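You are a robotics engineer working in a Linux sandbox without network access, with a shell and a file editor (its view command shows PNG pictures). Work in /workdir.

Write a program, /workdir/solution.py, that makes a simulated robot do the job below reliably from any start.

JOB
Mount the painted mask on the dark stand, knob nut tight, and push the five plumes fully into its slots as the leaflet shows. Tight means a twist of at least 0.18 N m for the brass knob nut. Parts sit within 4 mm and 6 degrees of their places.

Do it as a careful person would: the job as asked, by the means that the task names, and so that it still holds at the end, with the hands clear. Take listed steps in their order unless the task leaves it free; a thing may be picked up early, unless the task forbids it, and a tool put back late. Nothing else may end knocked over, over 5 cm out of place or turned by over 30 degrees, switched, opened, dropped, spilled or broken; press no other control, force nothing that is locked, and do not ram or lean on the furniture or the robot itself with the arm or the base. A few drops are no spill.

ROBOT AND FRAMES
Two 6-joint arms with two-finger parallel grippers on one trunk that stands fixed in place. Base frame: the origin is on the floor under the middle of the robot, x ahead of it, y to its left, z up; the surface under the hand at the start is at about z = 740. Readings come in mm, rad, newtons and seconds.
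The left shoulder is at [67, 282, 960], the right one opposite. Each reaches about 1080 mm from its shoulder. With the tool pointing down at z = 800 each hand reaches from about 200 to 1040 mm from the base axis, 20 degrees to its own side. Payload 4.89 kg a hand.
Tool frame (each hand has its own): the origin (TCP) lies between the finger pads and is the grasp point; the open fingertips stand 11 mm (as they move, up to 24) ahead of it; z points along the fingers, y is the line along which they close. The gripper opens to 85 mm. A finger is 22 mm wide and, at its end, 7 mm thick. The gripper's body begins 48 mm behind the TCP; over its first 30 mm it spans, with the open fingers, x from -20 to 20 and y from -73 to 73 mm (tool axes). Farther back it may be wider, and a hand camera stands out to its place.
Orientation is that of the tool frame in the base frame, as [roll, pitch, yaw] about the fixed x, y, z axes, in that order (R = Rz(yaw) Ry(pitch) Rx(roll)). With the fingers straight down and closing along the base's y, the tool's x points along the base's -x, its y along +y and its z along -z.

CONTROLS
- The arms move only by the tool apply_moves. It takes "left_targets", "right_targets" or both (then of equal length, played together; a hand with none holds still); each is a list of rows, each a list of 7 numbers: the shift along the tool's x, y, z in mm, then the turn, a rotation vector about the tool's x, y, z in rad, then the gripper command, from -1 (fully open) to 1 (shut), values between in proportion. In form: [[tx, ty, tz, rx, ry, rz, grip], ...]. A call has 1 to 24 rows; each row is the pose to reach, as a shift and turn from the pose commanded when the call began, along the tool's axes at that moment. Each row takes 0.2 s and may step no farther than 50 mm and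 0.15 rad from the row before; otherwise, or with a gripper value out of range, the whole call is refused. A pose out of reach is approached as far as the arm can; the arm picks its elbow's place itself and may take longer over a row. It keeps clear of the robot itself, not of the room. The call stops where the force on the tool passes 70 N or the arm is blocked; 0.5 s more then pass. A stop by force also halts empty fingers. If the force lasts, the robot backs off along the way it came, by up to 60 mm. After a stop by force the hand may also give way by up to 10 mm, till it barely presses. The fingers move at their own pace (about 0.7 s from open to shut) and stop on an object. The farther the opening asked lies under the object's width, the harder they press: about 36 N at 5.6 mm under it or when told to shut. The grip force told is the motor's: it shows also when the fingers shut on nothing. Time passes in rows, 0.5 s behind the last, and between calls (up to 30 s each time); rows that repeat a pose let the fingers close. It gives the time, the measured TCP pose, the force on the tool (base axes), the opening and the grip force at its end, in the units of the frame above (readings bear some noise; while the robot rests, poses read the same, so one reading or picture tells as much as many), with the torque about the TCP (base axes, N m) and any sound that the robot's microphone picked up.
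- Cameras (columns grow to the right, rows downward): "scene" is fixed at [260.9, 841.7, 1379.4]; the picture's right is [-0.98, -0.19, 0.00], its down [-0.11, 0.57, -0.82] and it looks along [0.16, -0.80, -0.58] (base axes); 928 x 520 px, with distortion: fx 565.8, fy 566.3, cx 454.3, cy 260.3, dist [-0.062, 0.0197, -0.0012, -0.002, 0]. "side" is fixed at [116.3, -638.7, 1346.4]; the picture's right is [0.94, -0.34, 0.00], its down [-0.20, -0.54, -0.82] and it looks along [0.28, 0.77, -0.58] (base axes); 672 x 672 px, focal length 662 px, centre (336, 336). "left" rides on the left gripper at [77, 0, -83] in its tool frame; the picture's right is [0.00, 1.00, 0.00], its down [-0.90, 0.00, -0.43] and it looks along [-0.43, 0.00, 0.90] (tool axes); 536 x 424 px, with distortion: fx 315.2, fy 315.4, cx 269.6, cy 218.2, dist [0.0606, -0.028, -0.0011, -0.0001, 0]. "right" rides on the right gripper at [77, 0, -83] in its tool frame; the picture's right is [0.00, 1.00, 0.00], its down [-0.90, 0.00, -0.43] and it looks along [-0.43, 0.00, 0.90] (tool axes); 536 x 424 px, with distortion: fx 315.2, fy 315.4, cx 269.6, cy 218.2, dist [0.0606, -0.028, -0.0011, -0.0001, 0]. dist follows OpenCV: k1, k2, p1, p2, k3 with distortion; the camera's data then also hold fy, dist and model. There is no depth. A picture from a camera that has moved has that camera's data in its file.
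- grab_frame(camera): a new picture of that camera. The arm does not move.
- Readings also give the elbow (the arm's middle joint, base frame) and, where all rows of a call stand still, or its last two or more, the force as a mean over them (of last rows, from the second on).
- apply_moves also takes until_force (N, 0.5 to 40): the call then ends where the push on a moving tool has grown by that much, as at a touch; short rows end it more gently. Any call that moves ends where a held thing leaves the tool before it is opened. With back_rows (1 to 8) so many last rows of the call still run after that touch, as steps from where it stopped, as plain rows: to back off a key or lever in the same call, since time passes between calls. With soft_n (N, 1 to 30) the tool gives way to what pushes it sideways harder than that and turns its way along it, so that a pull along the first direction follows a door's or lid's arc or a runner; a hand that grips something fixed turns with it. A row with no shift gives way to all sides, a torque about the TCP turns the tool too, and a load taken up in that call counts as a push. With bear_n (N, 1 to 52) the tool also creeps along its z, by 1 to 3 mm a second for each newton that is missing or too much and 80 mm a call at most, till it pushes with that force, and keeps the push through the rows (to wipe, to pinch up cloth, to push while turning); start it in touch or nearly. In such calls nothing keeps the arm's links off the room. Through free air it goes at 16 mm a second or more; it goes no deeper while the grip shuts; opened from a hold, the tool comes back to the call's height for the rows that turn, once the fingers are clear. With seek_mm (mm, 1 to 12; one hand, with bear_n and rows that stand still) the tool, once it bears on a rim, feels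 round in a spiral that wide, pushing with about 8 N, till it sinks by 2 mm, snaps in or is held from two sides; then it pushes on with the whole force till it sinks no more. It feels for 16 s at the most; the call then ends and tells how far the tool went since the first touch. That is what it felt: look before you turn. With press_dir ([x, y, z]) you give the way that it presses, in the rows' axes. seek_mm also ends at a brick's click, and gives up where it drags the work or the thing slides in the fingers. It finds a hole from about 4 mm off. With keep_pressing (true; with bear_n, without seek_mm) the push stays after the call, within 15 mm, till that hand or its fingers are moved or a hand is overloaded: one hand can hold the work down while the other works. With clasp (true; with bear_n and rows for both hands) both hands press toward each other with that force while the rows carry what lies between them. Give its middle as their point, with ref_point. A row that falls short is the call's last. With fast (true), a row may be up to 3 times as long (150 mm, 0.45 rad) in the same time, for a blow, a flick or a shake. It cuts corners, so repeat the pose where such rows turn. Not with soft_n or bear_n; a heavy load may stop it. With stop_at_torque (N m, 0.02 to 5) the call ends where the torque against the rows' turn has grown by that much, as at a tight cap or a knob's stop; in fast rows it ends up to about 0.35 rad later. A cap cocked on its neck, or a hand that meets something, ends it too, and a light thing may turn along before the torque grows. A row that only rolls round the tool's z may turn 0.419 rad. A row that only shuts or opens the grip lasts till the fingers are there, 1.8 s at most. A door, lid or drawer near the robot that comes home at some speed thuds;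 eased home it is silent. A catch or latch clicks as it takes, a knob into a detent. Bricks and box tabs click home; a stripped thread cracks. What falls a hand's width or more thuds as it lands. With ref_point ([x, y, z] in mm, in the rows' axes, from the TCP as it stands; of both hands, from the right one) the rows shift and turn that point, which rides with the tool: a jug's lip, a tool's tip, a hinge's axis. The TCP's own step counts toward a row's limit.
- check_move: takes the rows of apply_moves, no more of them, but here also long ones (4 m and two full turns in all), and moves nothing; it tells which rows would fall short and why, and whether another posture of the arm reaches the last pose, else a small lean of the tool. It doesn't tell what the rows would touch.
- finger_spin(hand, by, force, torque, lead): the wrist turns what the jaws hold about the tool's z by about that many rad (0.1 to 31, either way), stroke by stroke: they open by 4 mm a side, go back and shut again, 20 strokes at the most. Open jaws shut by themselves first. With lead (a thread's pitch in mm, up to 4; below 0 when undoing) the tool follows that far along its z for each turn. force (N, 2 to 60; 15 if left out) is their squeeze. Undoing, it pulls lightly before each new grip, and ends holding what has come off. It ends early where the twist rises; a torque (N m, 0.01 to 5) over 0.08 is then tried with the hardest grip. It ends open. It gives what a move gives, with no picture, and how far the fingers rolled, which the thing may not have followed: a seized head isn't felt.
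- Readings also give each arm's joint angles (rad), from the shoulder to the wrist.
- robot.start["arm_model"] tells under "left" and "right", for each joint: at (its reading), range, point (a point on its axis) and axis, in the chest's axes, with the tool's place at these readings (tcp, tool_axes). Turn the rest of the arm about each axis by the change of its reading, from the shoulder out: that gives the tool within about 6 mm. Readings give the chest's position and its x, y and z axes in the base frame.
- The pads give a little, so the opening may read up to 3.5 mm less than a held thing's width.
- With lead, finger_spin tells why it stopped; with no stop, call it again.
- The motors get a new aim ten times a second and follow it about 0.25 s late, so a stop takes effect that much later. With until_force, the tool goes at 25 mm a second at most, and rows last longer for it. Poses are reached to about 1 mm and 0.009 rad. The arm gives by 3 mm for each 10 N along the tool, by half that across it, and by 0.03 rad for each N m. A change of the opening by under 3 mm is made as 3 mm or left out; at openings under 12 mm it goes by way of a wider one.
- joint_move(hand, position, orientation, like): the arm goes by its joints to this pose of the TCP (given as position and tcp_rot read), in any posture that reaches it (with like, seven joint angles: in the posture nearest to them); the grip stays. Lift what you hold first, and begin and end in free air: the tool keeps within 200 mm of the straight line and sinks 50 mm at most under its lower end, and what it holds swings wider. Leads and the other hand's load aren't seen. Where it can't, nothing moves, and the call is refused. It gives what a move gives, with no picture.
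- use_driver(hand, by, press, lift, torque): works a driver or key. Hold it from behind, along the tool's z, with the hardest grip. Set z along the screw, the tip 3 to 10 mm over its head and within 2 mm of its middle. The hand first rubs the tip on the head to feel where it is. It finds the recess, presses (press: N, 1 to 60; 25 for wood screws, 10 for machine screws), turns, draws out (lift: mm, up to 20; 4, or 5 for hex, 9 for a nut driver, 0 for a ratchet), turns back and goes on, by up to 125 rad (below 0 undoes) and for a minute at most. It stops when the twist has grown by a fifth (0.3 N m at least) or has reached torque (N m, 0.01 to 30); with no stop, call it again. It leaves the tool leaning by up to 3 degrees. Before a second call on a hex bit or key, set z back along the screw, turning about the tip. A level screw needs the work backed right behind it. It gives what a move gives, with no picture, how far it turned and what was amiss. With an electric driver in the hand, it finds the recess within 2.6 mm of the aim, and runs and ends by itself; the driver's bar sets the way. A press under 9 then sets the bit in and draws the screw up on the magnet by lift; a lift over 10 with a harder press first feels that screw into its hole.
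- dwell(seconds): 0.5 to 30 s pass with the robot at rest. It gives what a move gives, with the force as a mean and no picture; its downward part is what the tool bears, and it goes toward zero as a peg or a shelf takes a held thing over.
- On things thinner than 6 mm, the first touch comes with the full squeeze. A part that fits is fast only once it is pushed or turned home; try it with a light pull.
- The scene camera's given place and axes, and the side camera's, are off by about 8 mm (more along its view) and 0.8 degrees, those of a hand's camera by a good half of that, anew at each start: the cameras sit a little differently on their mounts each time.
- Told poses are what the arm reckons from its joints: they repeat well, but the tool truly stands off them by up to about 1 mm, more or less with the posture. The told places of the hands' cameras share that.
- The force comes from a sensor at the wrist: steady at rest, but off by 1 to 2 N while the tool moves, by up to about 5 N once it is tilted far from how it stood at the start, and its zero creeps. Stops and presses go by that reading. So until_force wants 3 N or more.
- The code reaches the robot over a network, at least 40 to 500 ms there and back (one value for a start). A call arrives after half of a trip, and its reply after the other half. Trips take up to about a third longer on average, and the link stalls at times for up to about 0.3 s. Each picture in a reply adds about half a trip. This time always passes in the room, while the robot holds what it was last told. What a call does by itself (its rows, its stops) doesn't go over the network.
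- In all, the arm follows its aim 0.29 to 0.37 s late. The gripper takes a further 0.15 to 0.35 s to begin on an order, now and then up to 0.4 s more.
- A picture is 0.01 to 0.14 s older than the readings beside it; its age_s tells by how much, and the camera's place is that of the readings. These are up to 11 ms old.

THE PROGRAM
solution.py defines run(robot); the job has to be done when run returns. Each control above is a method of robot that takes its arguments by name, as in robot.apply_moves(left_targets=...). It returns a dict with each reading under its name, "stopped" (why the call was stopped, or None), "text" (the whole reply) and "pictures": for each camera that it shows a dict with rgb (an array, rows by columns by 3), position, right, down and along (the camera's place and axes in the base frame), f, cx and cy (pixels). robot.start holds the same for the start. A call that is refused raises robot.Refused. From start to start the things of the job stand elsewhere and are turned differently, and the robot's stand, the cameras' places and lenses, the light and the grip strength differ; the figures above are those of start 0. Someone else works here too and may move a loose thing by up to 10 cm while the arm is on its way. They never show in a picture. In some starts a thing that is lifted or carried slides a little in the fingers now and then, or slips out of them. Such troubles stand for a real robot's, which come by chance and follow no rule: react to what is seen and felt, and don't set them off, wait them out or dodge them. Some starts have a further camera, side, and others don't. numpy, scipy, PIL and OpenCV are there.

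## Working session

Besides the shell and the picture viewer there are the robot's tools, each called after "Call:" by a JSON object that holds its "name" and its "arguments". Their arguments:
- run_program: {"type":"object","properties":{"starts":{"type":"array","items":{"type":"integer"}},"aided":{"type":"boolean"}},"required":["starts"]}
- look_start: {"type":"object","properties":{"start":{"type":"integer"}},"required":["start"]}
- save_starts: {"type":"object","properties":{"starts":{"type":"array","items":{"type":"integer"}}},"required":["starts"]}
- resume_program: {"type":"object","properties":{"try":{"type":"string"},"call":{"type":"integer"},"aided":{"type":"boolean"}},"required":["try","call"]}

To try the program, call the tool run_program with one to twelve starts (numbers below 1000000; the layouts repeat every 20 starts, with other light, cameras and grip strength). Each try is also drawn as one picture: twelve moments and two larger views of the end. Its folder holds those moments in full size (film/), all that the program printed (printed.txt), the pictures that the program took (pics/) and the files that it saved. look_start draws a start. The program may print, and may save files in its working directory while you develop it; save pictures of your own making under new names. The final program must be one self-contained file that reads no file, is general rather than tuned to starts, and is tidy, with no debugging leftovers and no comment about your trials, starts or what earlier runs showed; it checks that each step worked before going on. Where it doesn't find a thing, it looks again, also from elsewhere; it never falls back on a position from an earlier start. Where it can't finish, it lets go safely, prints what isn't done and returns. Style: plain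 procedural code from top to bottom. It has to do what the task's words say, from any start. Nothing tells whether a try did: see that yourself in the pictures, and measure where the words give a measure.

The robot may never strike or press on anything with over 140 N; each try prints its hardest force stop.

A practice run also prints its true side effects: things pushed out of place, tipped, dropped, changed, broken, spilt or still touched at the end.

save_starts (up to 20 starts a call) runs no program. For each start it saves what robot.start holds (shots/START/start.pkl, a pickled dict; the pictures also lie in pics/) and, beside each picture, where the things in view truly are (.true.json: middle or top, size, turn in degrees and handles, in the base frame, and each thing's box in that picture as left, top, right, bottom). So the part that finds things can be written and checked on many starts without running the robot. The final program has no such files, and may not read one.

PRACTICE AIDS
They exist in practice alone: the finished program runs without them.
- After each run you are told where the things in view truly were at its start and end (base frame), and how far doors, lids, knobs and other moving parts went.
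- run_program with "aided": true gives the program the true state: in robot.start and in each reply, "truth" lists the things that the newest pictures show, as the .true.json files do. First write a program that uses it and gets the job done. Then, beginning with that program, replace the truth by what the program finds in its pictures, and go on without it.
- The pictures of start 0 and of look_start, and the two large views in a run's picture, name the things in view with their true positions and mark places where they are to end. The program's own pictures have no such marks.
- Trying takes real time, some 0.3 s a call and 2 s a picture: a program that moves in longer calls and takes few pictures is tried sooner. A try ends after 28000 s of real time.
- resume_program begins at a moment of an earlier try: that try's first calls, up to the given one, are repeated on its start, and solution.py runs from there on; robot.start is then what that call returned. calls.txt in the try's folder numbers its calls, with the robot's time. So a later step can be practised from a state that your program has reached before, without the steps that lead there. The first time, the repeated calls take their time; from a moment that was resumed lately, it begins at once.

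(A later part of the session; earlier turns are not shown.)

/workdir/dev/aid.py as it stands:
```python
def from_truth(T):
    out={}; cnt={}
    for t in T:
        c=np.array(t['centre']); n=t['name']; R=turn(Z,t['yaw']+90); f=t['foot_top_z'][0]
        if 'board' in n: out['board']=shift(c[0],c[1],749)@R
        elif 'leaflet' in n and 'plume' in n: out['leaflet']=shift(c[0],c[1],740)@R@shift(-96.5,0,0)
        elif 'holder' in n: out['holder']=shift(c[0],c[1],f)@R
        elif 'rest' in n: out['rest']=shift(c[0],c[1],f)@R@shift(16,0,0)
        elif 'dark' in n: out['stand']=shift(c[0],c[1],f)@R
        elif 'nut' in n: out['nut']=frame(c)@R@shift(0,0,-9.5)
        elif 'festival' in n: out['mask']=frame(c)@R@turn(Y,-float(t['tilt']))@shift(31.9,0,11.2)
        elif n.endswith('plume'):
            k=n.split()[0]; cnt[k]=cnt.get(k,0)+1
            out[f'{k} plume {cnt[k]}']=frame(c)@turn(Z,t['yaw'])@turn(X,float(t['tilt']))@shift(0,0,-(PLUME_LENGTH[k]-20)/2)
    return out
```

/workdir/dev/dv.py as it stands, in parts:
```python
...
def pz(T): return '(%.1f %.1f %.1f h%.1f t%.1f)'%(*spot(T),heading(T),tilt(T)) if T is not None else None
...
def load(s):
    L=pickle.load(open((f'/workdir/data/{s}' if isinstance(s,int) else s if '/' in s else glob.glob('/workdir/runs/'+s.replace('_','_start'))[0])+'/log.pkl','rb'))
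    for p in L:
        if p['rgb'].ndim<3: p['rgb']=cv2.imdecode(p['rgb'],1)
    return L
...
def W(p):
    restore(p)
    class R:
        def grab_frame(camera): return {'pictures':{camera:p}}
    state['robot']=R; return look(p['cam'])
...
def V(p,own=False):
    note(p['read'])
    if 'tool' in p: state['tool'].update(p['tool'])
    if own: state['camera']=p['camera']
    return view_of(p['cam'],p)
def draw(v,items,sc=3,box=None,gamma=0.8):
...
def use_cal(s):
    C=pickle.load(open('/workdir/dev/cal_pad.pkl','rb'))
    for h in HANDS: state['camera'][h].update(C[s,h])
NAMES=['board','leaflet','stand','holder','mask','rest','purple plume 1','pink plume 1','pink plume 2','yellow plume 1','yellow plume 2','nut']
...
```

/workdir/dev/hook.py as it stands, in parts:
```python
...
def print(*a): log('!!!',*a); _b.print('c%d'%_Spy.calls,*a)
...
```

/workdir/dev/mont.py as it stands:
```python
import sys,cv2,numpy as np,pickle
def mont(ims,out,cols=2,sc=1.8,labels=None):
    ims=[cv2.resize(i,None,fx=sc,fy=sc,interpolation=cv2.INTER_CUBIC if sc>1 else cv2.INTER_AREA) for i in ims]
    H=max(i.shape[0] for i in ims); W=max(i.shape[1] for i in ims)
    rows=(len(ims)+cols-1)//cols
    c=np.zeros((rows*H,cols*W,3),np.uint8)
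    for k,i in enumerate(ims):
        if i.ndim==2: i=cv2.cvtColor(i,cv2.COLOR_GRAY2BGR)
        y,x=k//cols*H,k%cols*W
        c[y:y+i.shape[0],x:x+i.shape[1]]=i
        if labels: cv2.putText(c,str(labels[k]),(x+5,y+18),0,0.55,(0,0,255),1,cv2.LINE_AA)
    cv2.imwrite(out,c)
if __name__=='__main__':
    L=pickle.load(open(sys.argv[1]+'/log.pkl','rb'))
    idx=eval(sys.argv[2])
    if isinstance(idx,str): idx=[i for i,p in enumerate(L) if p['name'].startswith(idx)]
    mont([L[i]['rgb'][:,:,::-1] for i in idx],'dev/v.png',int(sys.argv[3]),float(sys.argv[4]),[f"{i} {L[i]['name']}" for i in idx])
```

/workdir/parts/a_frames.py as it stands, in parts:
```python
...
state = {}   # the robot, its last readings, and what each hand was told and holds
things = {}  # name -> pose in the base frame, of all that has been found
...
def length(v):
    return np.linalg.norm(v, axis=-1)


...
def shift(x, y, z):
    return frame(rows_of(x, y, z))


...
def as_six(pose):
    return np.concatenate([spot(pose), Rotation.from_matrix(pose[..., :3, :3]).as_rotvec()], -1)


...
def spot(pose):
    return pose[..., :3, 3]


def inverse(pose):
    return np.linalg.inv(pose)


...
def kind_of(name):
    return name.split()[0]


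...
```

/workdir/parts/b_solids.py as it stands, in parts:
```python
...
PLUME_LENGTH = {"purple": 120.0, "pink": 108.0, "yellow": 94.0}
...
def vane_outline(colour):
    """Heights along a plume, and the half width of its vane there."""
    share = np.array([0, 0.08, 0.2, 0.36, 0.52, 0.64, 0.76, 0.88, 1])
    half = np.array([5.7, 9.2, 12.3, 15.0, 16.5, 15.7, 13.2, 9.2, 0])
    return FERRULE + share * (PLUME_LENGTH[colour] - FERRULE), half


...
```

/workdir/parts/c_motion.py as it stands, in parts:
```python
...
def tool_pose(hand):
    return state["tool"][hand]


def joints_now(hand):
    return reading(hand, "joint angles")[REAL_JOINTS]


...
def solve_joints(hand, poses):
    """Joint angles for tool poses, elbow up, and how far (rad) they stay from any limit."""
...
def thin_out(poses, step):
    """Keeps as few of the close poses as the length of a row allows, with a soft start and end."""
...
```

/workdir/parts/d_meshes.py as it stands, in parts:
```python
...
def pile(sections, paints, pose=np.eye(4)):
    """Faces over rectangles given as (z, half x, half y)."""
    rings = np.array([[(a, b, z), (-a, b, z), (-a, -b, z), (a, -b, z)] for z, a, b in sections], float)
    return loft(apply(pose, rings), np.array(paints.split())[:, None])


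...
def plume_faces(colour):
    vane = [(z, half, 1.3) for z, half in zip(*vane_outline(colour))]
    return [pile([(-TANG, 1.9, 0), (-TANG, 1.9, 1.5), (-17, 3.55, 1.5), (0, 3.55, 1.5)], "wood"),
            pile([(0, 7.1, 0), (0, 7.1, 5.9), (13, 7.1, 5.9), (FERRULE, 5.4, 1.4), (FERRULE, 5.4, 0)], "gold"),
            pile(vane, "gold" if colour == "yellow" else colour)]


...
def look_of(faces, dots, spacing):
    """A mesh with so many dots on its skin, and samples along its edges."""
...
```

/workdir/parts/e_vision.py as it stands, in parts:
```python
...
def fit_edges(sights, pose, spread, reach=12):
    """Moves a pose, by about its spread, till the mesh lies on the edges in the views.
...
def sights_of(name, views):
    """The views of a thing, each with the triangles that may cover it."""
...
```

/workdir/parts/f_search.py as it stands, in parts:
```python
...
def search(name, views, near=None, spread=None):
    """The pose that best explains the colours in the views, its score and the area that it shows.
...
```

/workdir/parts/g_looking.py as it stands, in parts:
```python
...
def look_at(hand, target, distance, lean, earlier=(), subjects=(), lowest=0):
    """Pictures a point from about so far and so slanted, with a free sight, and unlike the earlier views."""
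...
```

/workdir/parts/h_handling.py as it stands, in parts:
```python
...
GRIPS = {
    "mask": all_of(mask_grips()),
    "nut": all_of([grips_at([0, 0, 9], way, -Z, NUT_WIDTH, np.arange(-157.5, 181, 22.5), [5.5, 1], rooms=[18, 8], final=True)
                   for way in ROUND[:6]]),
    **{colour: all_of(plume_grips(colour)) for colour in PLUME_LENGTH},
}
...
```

View /workdir/dev/v.png

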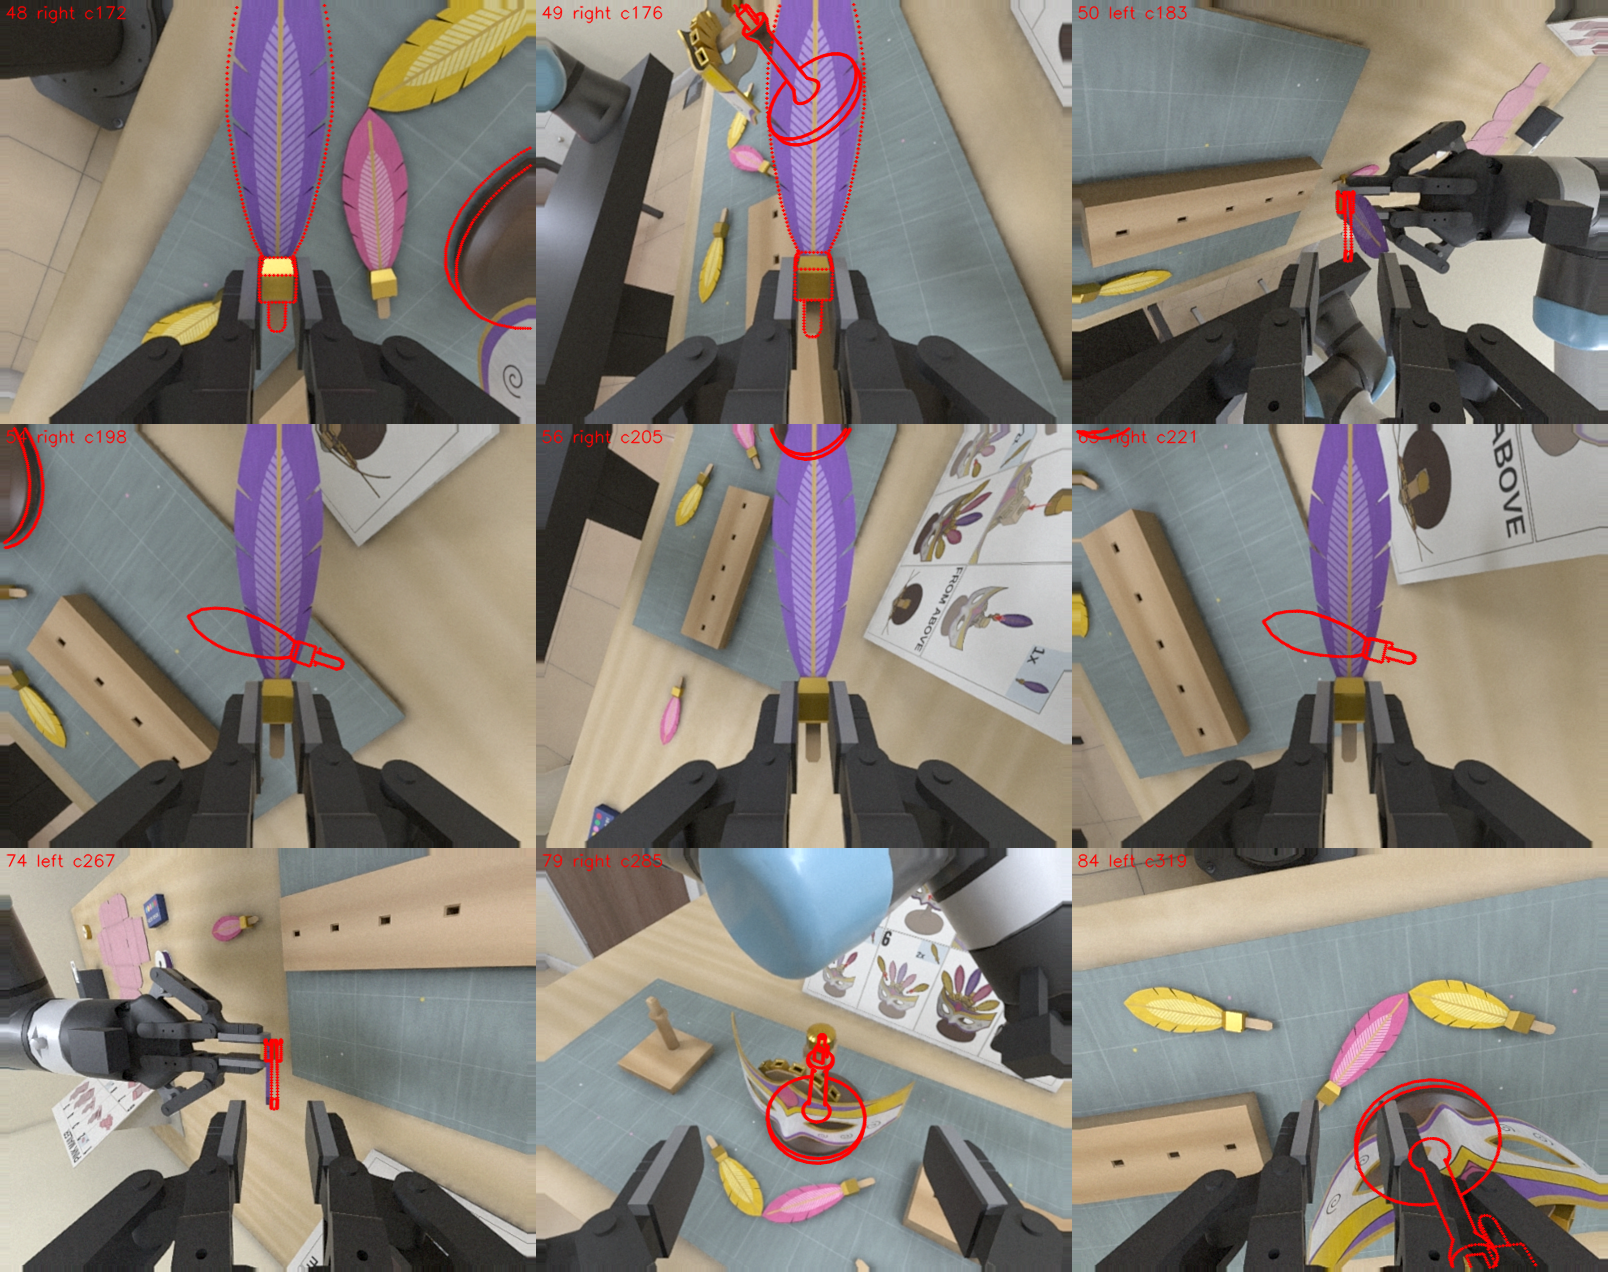

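```bash
cd /workdir && cat > dev/t22.py <<'E'
from dv import *
def lk(kind,sc,th=1.3):
    vane=[(z,h*sc,th) for z,h in zip(*vane_outline(kind))]; f=plume_faces(kind); f[2]=pile(vane,'gold' if kind=='yellow' else kind); return look_of(f,3,1.5)
S=np.arange(.8,1.21,.025); LK={(k,i):lk(k,s) for k in PLUME_LENGTH for i,s in enumerate(S)}
for s in (0,1,2,3,4,7,10,12,13,14,16):
    L=load(s); use_cal(s); things.clear(); things.update(pickle.load(open(f'dev/fine_{s}.pkl','rb'))); T=L[0]['things']; c=shift(0,0,40); line=[]
    for n in NAMES[6:11]:
        m=min((k for k in T if kind_of(n) in k),key=lambda k:length(spot(T[k]@c-things[n]@c))); v=[V(p) for p in L if p['name']==m]
        f=[fit_edges([(w,LK[kind_of(n),i],cv) for w,_,cv in sights_of(n,v)],things[n],[.5,.5,.5,.005,.005,.02],3)[1] for i in range(len(S))]
        line.append('%.2f(%.2f)'%(S[np.argmax(f)],max(f)))
    print(s,line,sorted({(t['name'][:3],*np.round(t['size']).tolist()) for t in L[20]['truth'] if t['name'].endswith('plume')}))
E
export OMP_NUM_THREADS=1 OPENBLAS_NUM_THREADS=1; python3 dev/t22.py; cat > dev/t23.py <<'E'
from dv import *
L=load('011_12'); i=[k for k,p in enumerate(L) if p['call']==150][0]; v=W(L[i]); n='purple plume'
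def follow(h,legs):
    for l in legs:
        l=thin_out(l,49); j,sp=solve_joints(h,l); print(h,np.c_[spot(l),j,sp])
    sys.exit()
print(joints_now('right'),pz(tool_pose('left')))
look_at('right',spot(things[n]@shift(0,0,35)),180,27,[v],[n])
E
python3 dev/t23.py
```

```text
0 ['1.00(0.45)', '1.00(0.56)', '1.00(0.49)', '1.00(0.58)', '1.00(0.52)'] [('pin', 33.0, 12.0, 128.0), ('pur', 33.0, 12.0, 140.0), ('yel', 33.0, 12.0, 114.0)]
1 ['0.98(0.54)', '0.98(0.55)', '1.00(0.57)', '1.00(0.55)', '1.00(0.59)'] [('pin', 33.0, 12.0, 128.0), ('pur', 33.0, 12.0, 140.0), ('yel', 33.0, 12.0, 114.0)]
2 ['1.00(0.56)', '1.00(0.54)', '0.95(0.51)', '1.00(0.51)', '1.00(0.59)'] [('pin', 33.0, 12.0, 128.0), ('pur', 33.0, 12.0, 140.0), ('yel', 33.0, 12.0, 114.0)]
3 ['0.98(0.51)', '1.00(0.56)', '1.00(0.58)', '1.00(0.58)', '1.00(0.55)'] [('pin', 33.0, 12.0, 128.0), ('pur', 33.0, 12.0, 140.0), ('yel', 33.0, 12.0, 114.0)]
4 ['1.00(0.51)', '1.00(0.53)', '1.00(0.52)', '1.03(0.48)', '1.03(0.48)'] [('pin', 33.0, 12.0, 128.0), ('pur', 33.0, 12.0, 140.0), ('yel', 33.0, 12.0, 114.0)]
7 ['1.00(0.53)', '1.00(0.56)', '1.00(0.56)', '1.00(0.56)', '1.00(0.58)'] [('pin', 33.0, 12.0, 128.0), ('pur', 33.0, 12.0, 140.0), ('yel', 33.0, 12.0, 114.0)]
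10 ['1.00(0.48)', '1.00(0.53)', '1.00(0.54)', '1.03(0.55)', '1.03(0.52)'] [('pin', 33.0, 12.0, 128.0), ('pur', 33.0, 12.0, 140.0), ('yel', 33.0, 12.0, 114.0)]
12 ['1.00(0.51)', '1.00(0.56)', '1.00(0.50)', '1.00(0.58)', '1.00(0.61)'] [('pin', 33.0, 12.0, 128.0), ('pur', 33.0, 12.0, 140.0), ('yel', 33.0, 12.0, 114.0)]
13 ['1.00(0.55)', '1.00(0.56)', '1.00(0.56)', '1.00(0.57)', '1.00(0.58)'] [('pin', 33.0, 12.0, 128.0), ('pur', 33.0, 12.0, 140.0), ('yel', 33.0, 12.0, 114.0)]
14 ['1.00(0.52)', '1.00(0.57)', '1.00(0.54)', '1.00(0.56)', '1.00(0.56)'] [('pin', 33.0, 12.0, 128.0), ('pur', 33.0, 12.0, 140.0), ('yel', 33.0, 12.0, 114.0)]
16 ['1.00(0.52)', '1.00(0.56)', '1.00(0.49)', '1.00(0.57)', '1.00(0.59)'] [('pin', 33.0, 12.0, 128.0), ('pur', 33.0, 12.0, 140.0), ('yel', 33.0, 12.0, 114.0)]
[ 0.36  0.75  1.51  2.13  0.88 -0.2 ] (367.0 125.8 890.3 h124.0 t174.6)Traceback (most recent call last):
  File "/workdir/dev/t23.py", line 8, in <module>
    look_at('right',spot(things[n]@shift(0,0,35)),180,27,[v],[n])
    ~~~~~~~^^^^^^^^^^^^^^^^^^^^^^^^^^^^^^^^^^^^^^^^^^^^^^^^^^^^^^
  File "/workdir/parts/g_looking.py", line 70, in look_at
    travel(hand, goals[high][best])
    ~~~~~~^^^^^^^^^^^^^^^^^^^^^^^^^
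  File "/workdir/parts/c_motion.py", line 237, in travel
    follow(other, plan_route(other, parking(other), margin, 150) or [])
    ~~~~~~^^^^^^^^^^^^^^^^^^^^^^^^^^^^^^^^^^^^^^^^^^^^^^^^^^^^^^^^^^^^^
  File "/workdir/parts/c_motion.py", line 246, in follow
    if play(hand, thin_out(leg, 37 if state["held"][hand] else 49)):
       ~~~~^^^^^^^^^^^^^^^^^^^^^^^^^^^^^^^^^^^^^^^^^^^^^^^^^^^^^^^^
  File "/workdir/parts/c_motion.py", line 135, in play
    note(state["robot"].apply_moves(**{f"{hand}_targets": targets}, **options))
         ^^^^^^^^^^^^^^^^^^^^^^^^^^
AttributeError: type object 'R' has no attribute 'apply_moves'
```

```bash
cd /workdir && sed -i 's/^print(joints_now/import dv; dv.follow=follow\nprint(joints_now/' dev/t23.py && sed -i 's/    sys.exit()/    state["tool"][h]=state["aim"][h]=l[-1]\n    if h=="right": sys.exit()/' dev/t23.py; export OMP_NUM_THREADS=1 OPENBLAS_NUM_THREADS=1; python3 dev/t23.py; cat > dev/t24.py <<'E'
from dv import *
L=load('011_12'); n='purple plume'; ims=[]
for a,b in ((49,50),(73,74)):
    va=W(L[a]); vb=W(L[b]); nom=tool_pose('right')@inverse(GRIPS['purple']['settled'][state['grip']['right']])
    print('est',as_six(inverse(nom)@things[n])*[1,1,1,57,57,57])
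    for st in (nom,things[n]):
        P=search(n,[va,vb],st,[4,6,6,.25,.06,.06])[0]
        P,f=fit_edges(sights_of(n,[va,vb]),P,[1,3,3,.1,.02,.02],14); print(as_six(inverse(nom)@P)*[1,1,1,57,57,57],f)
    ims+=[draw(v,[(n,P,(0,0,255))],1.5) for v in (va,vb)]
mont(ims,'dev/v.png',2,1)
E
python3 dev/t24.py
```

```text
[ 0.36  0.75  1.51  2.13  0.88 -0.2 ] (367.0 125.8 890.3 h124.0 t174.6)
left [[366.64 125.46 914.5    0.47   0.01   2.16   2.09   1.62  -0.5    0.7 ]
 [366.64 125.46 939.     0.47  -0.03   2.12   2.01   1.62  -0.5    0.74]]
left [[ 370.06  147.87  946.57    0.42   -0.07    2.14    1.99    1.61   -0.5     0.72]
 [ 376.91  192.68  961.7     0.3    -0.16    2.18    1.95    1.61   -0.52    0.69]
 [ 383.76  237.5   976.84    0.17   -0.23    2.19    1.9     1.6    -0.54    0.67]
 [ 390.61  282.31  991.97    0.03   -0.29    2.2     1.85    1.6    -0.57    0.67]
 [ 397.46  327.13 1007.11   -0.11   -0.34    2.19    1.81    1.6    -0.6     0.68]
 [ 404.31  371.94 1022.24   -0.24   -0.36    2.16    1.77    1.59   -0.64    0.7 ]
 [ 411.16  416.76 1037.38   -0.37   -0.37    2.13    1.74    1.59   -0.66    0.73]
 [ 418.01  461.57 1052.51   -0.49   -0.36    2.09    1.72    1.58   -0.67    0.78]
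 [ 424.86  506.39 1067.65   -0.6    -0.33    2.03    1.7     1.57   -0.67    0.83]
 [ 428.29  528.8  1075.22   -0.64   -0.31    2.      1.69    1.57   -0.67    0.86]
 [ 430.    540.   1079.     -0.67   -0.3     1.98    1.69    1.57   -0.67    0.88]]
right [[581.4   84.74 857.05   0.36   0.7    1.51   2.08   0.87  -0.21   0.57]
 [581.4   84.74 903.88   0.36   0.64   1.47   1.98   0.87  -0.21   0.57]
 [581.4   84.74 927.29   0.36   0.61   1.45   1.93   0.87  -0.21   0.57]
 [581.4   84.74 939.     0.36   0.6    1.44   1.91   0.87  -0.21   0.57]]
right [[562.08  86.63 939.     0.38   0.57   1.46   1.9    0.91  -0.22   0.61]
 [523.44  90.42 939.     0.44   0.53   1.49   1.88   1.    -0.23   0.7 ]
 [484.81  94.21 939.     0.5    0.49   1.53   1.86   1.08  -0.23   0.78]
 [446.17  98.   939.     0.57   0.45   1.56   1.86   1.17  -0.23   0.87]
 [417.19 100.84 939.     0.62   0.43   1.58   1.85   1.23  -0.22   0.93]
 [397.87 102.73 939.     0.66   0.41   1.6    1.85   1.27  -0.21   0.97]]
right [[397.87 102.73 917.07   0.66   0.44   1.62   1.9    1.27  -0.21   0.97]
 [397.87 102.73 873.22   0.66   0.49   1.67   2.     1.27  -0.21   0.97]
 [397.87 102.73 851.3    0.66   0.52   1.69   2.05   1.27  -0.21   0.97]
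 [397.87 102.73 829.37   0.66   0.55   1.71   2.1    1.27  -0.21   0.97]]
est [-0.06  2.98  3.12 14.36 -0.23  1.17]
[  2.02  26.33  14.02  22.3    6.03 -34.64] 0.2252943340092997
[ 3.19 31.78 22.33 43.44 -0.24 -7.78] 0.16746887022704451
est [-0.13  3.34  3.89  1.13  0.03 -0.26]
[ -2.59 -15.59 -16.39  -4.55   6.87  66.7 ] 0.151031380181218
[ -2.51 -15.13 -20.43  -5.41   7.43  65.52] 0.1568866297241067
```

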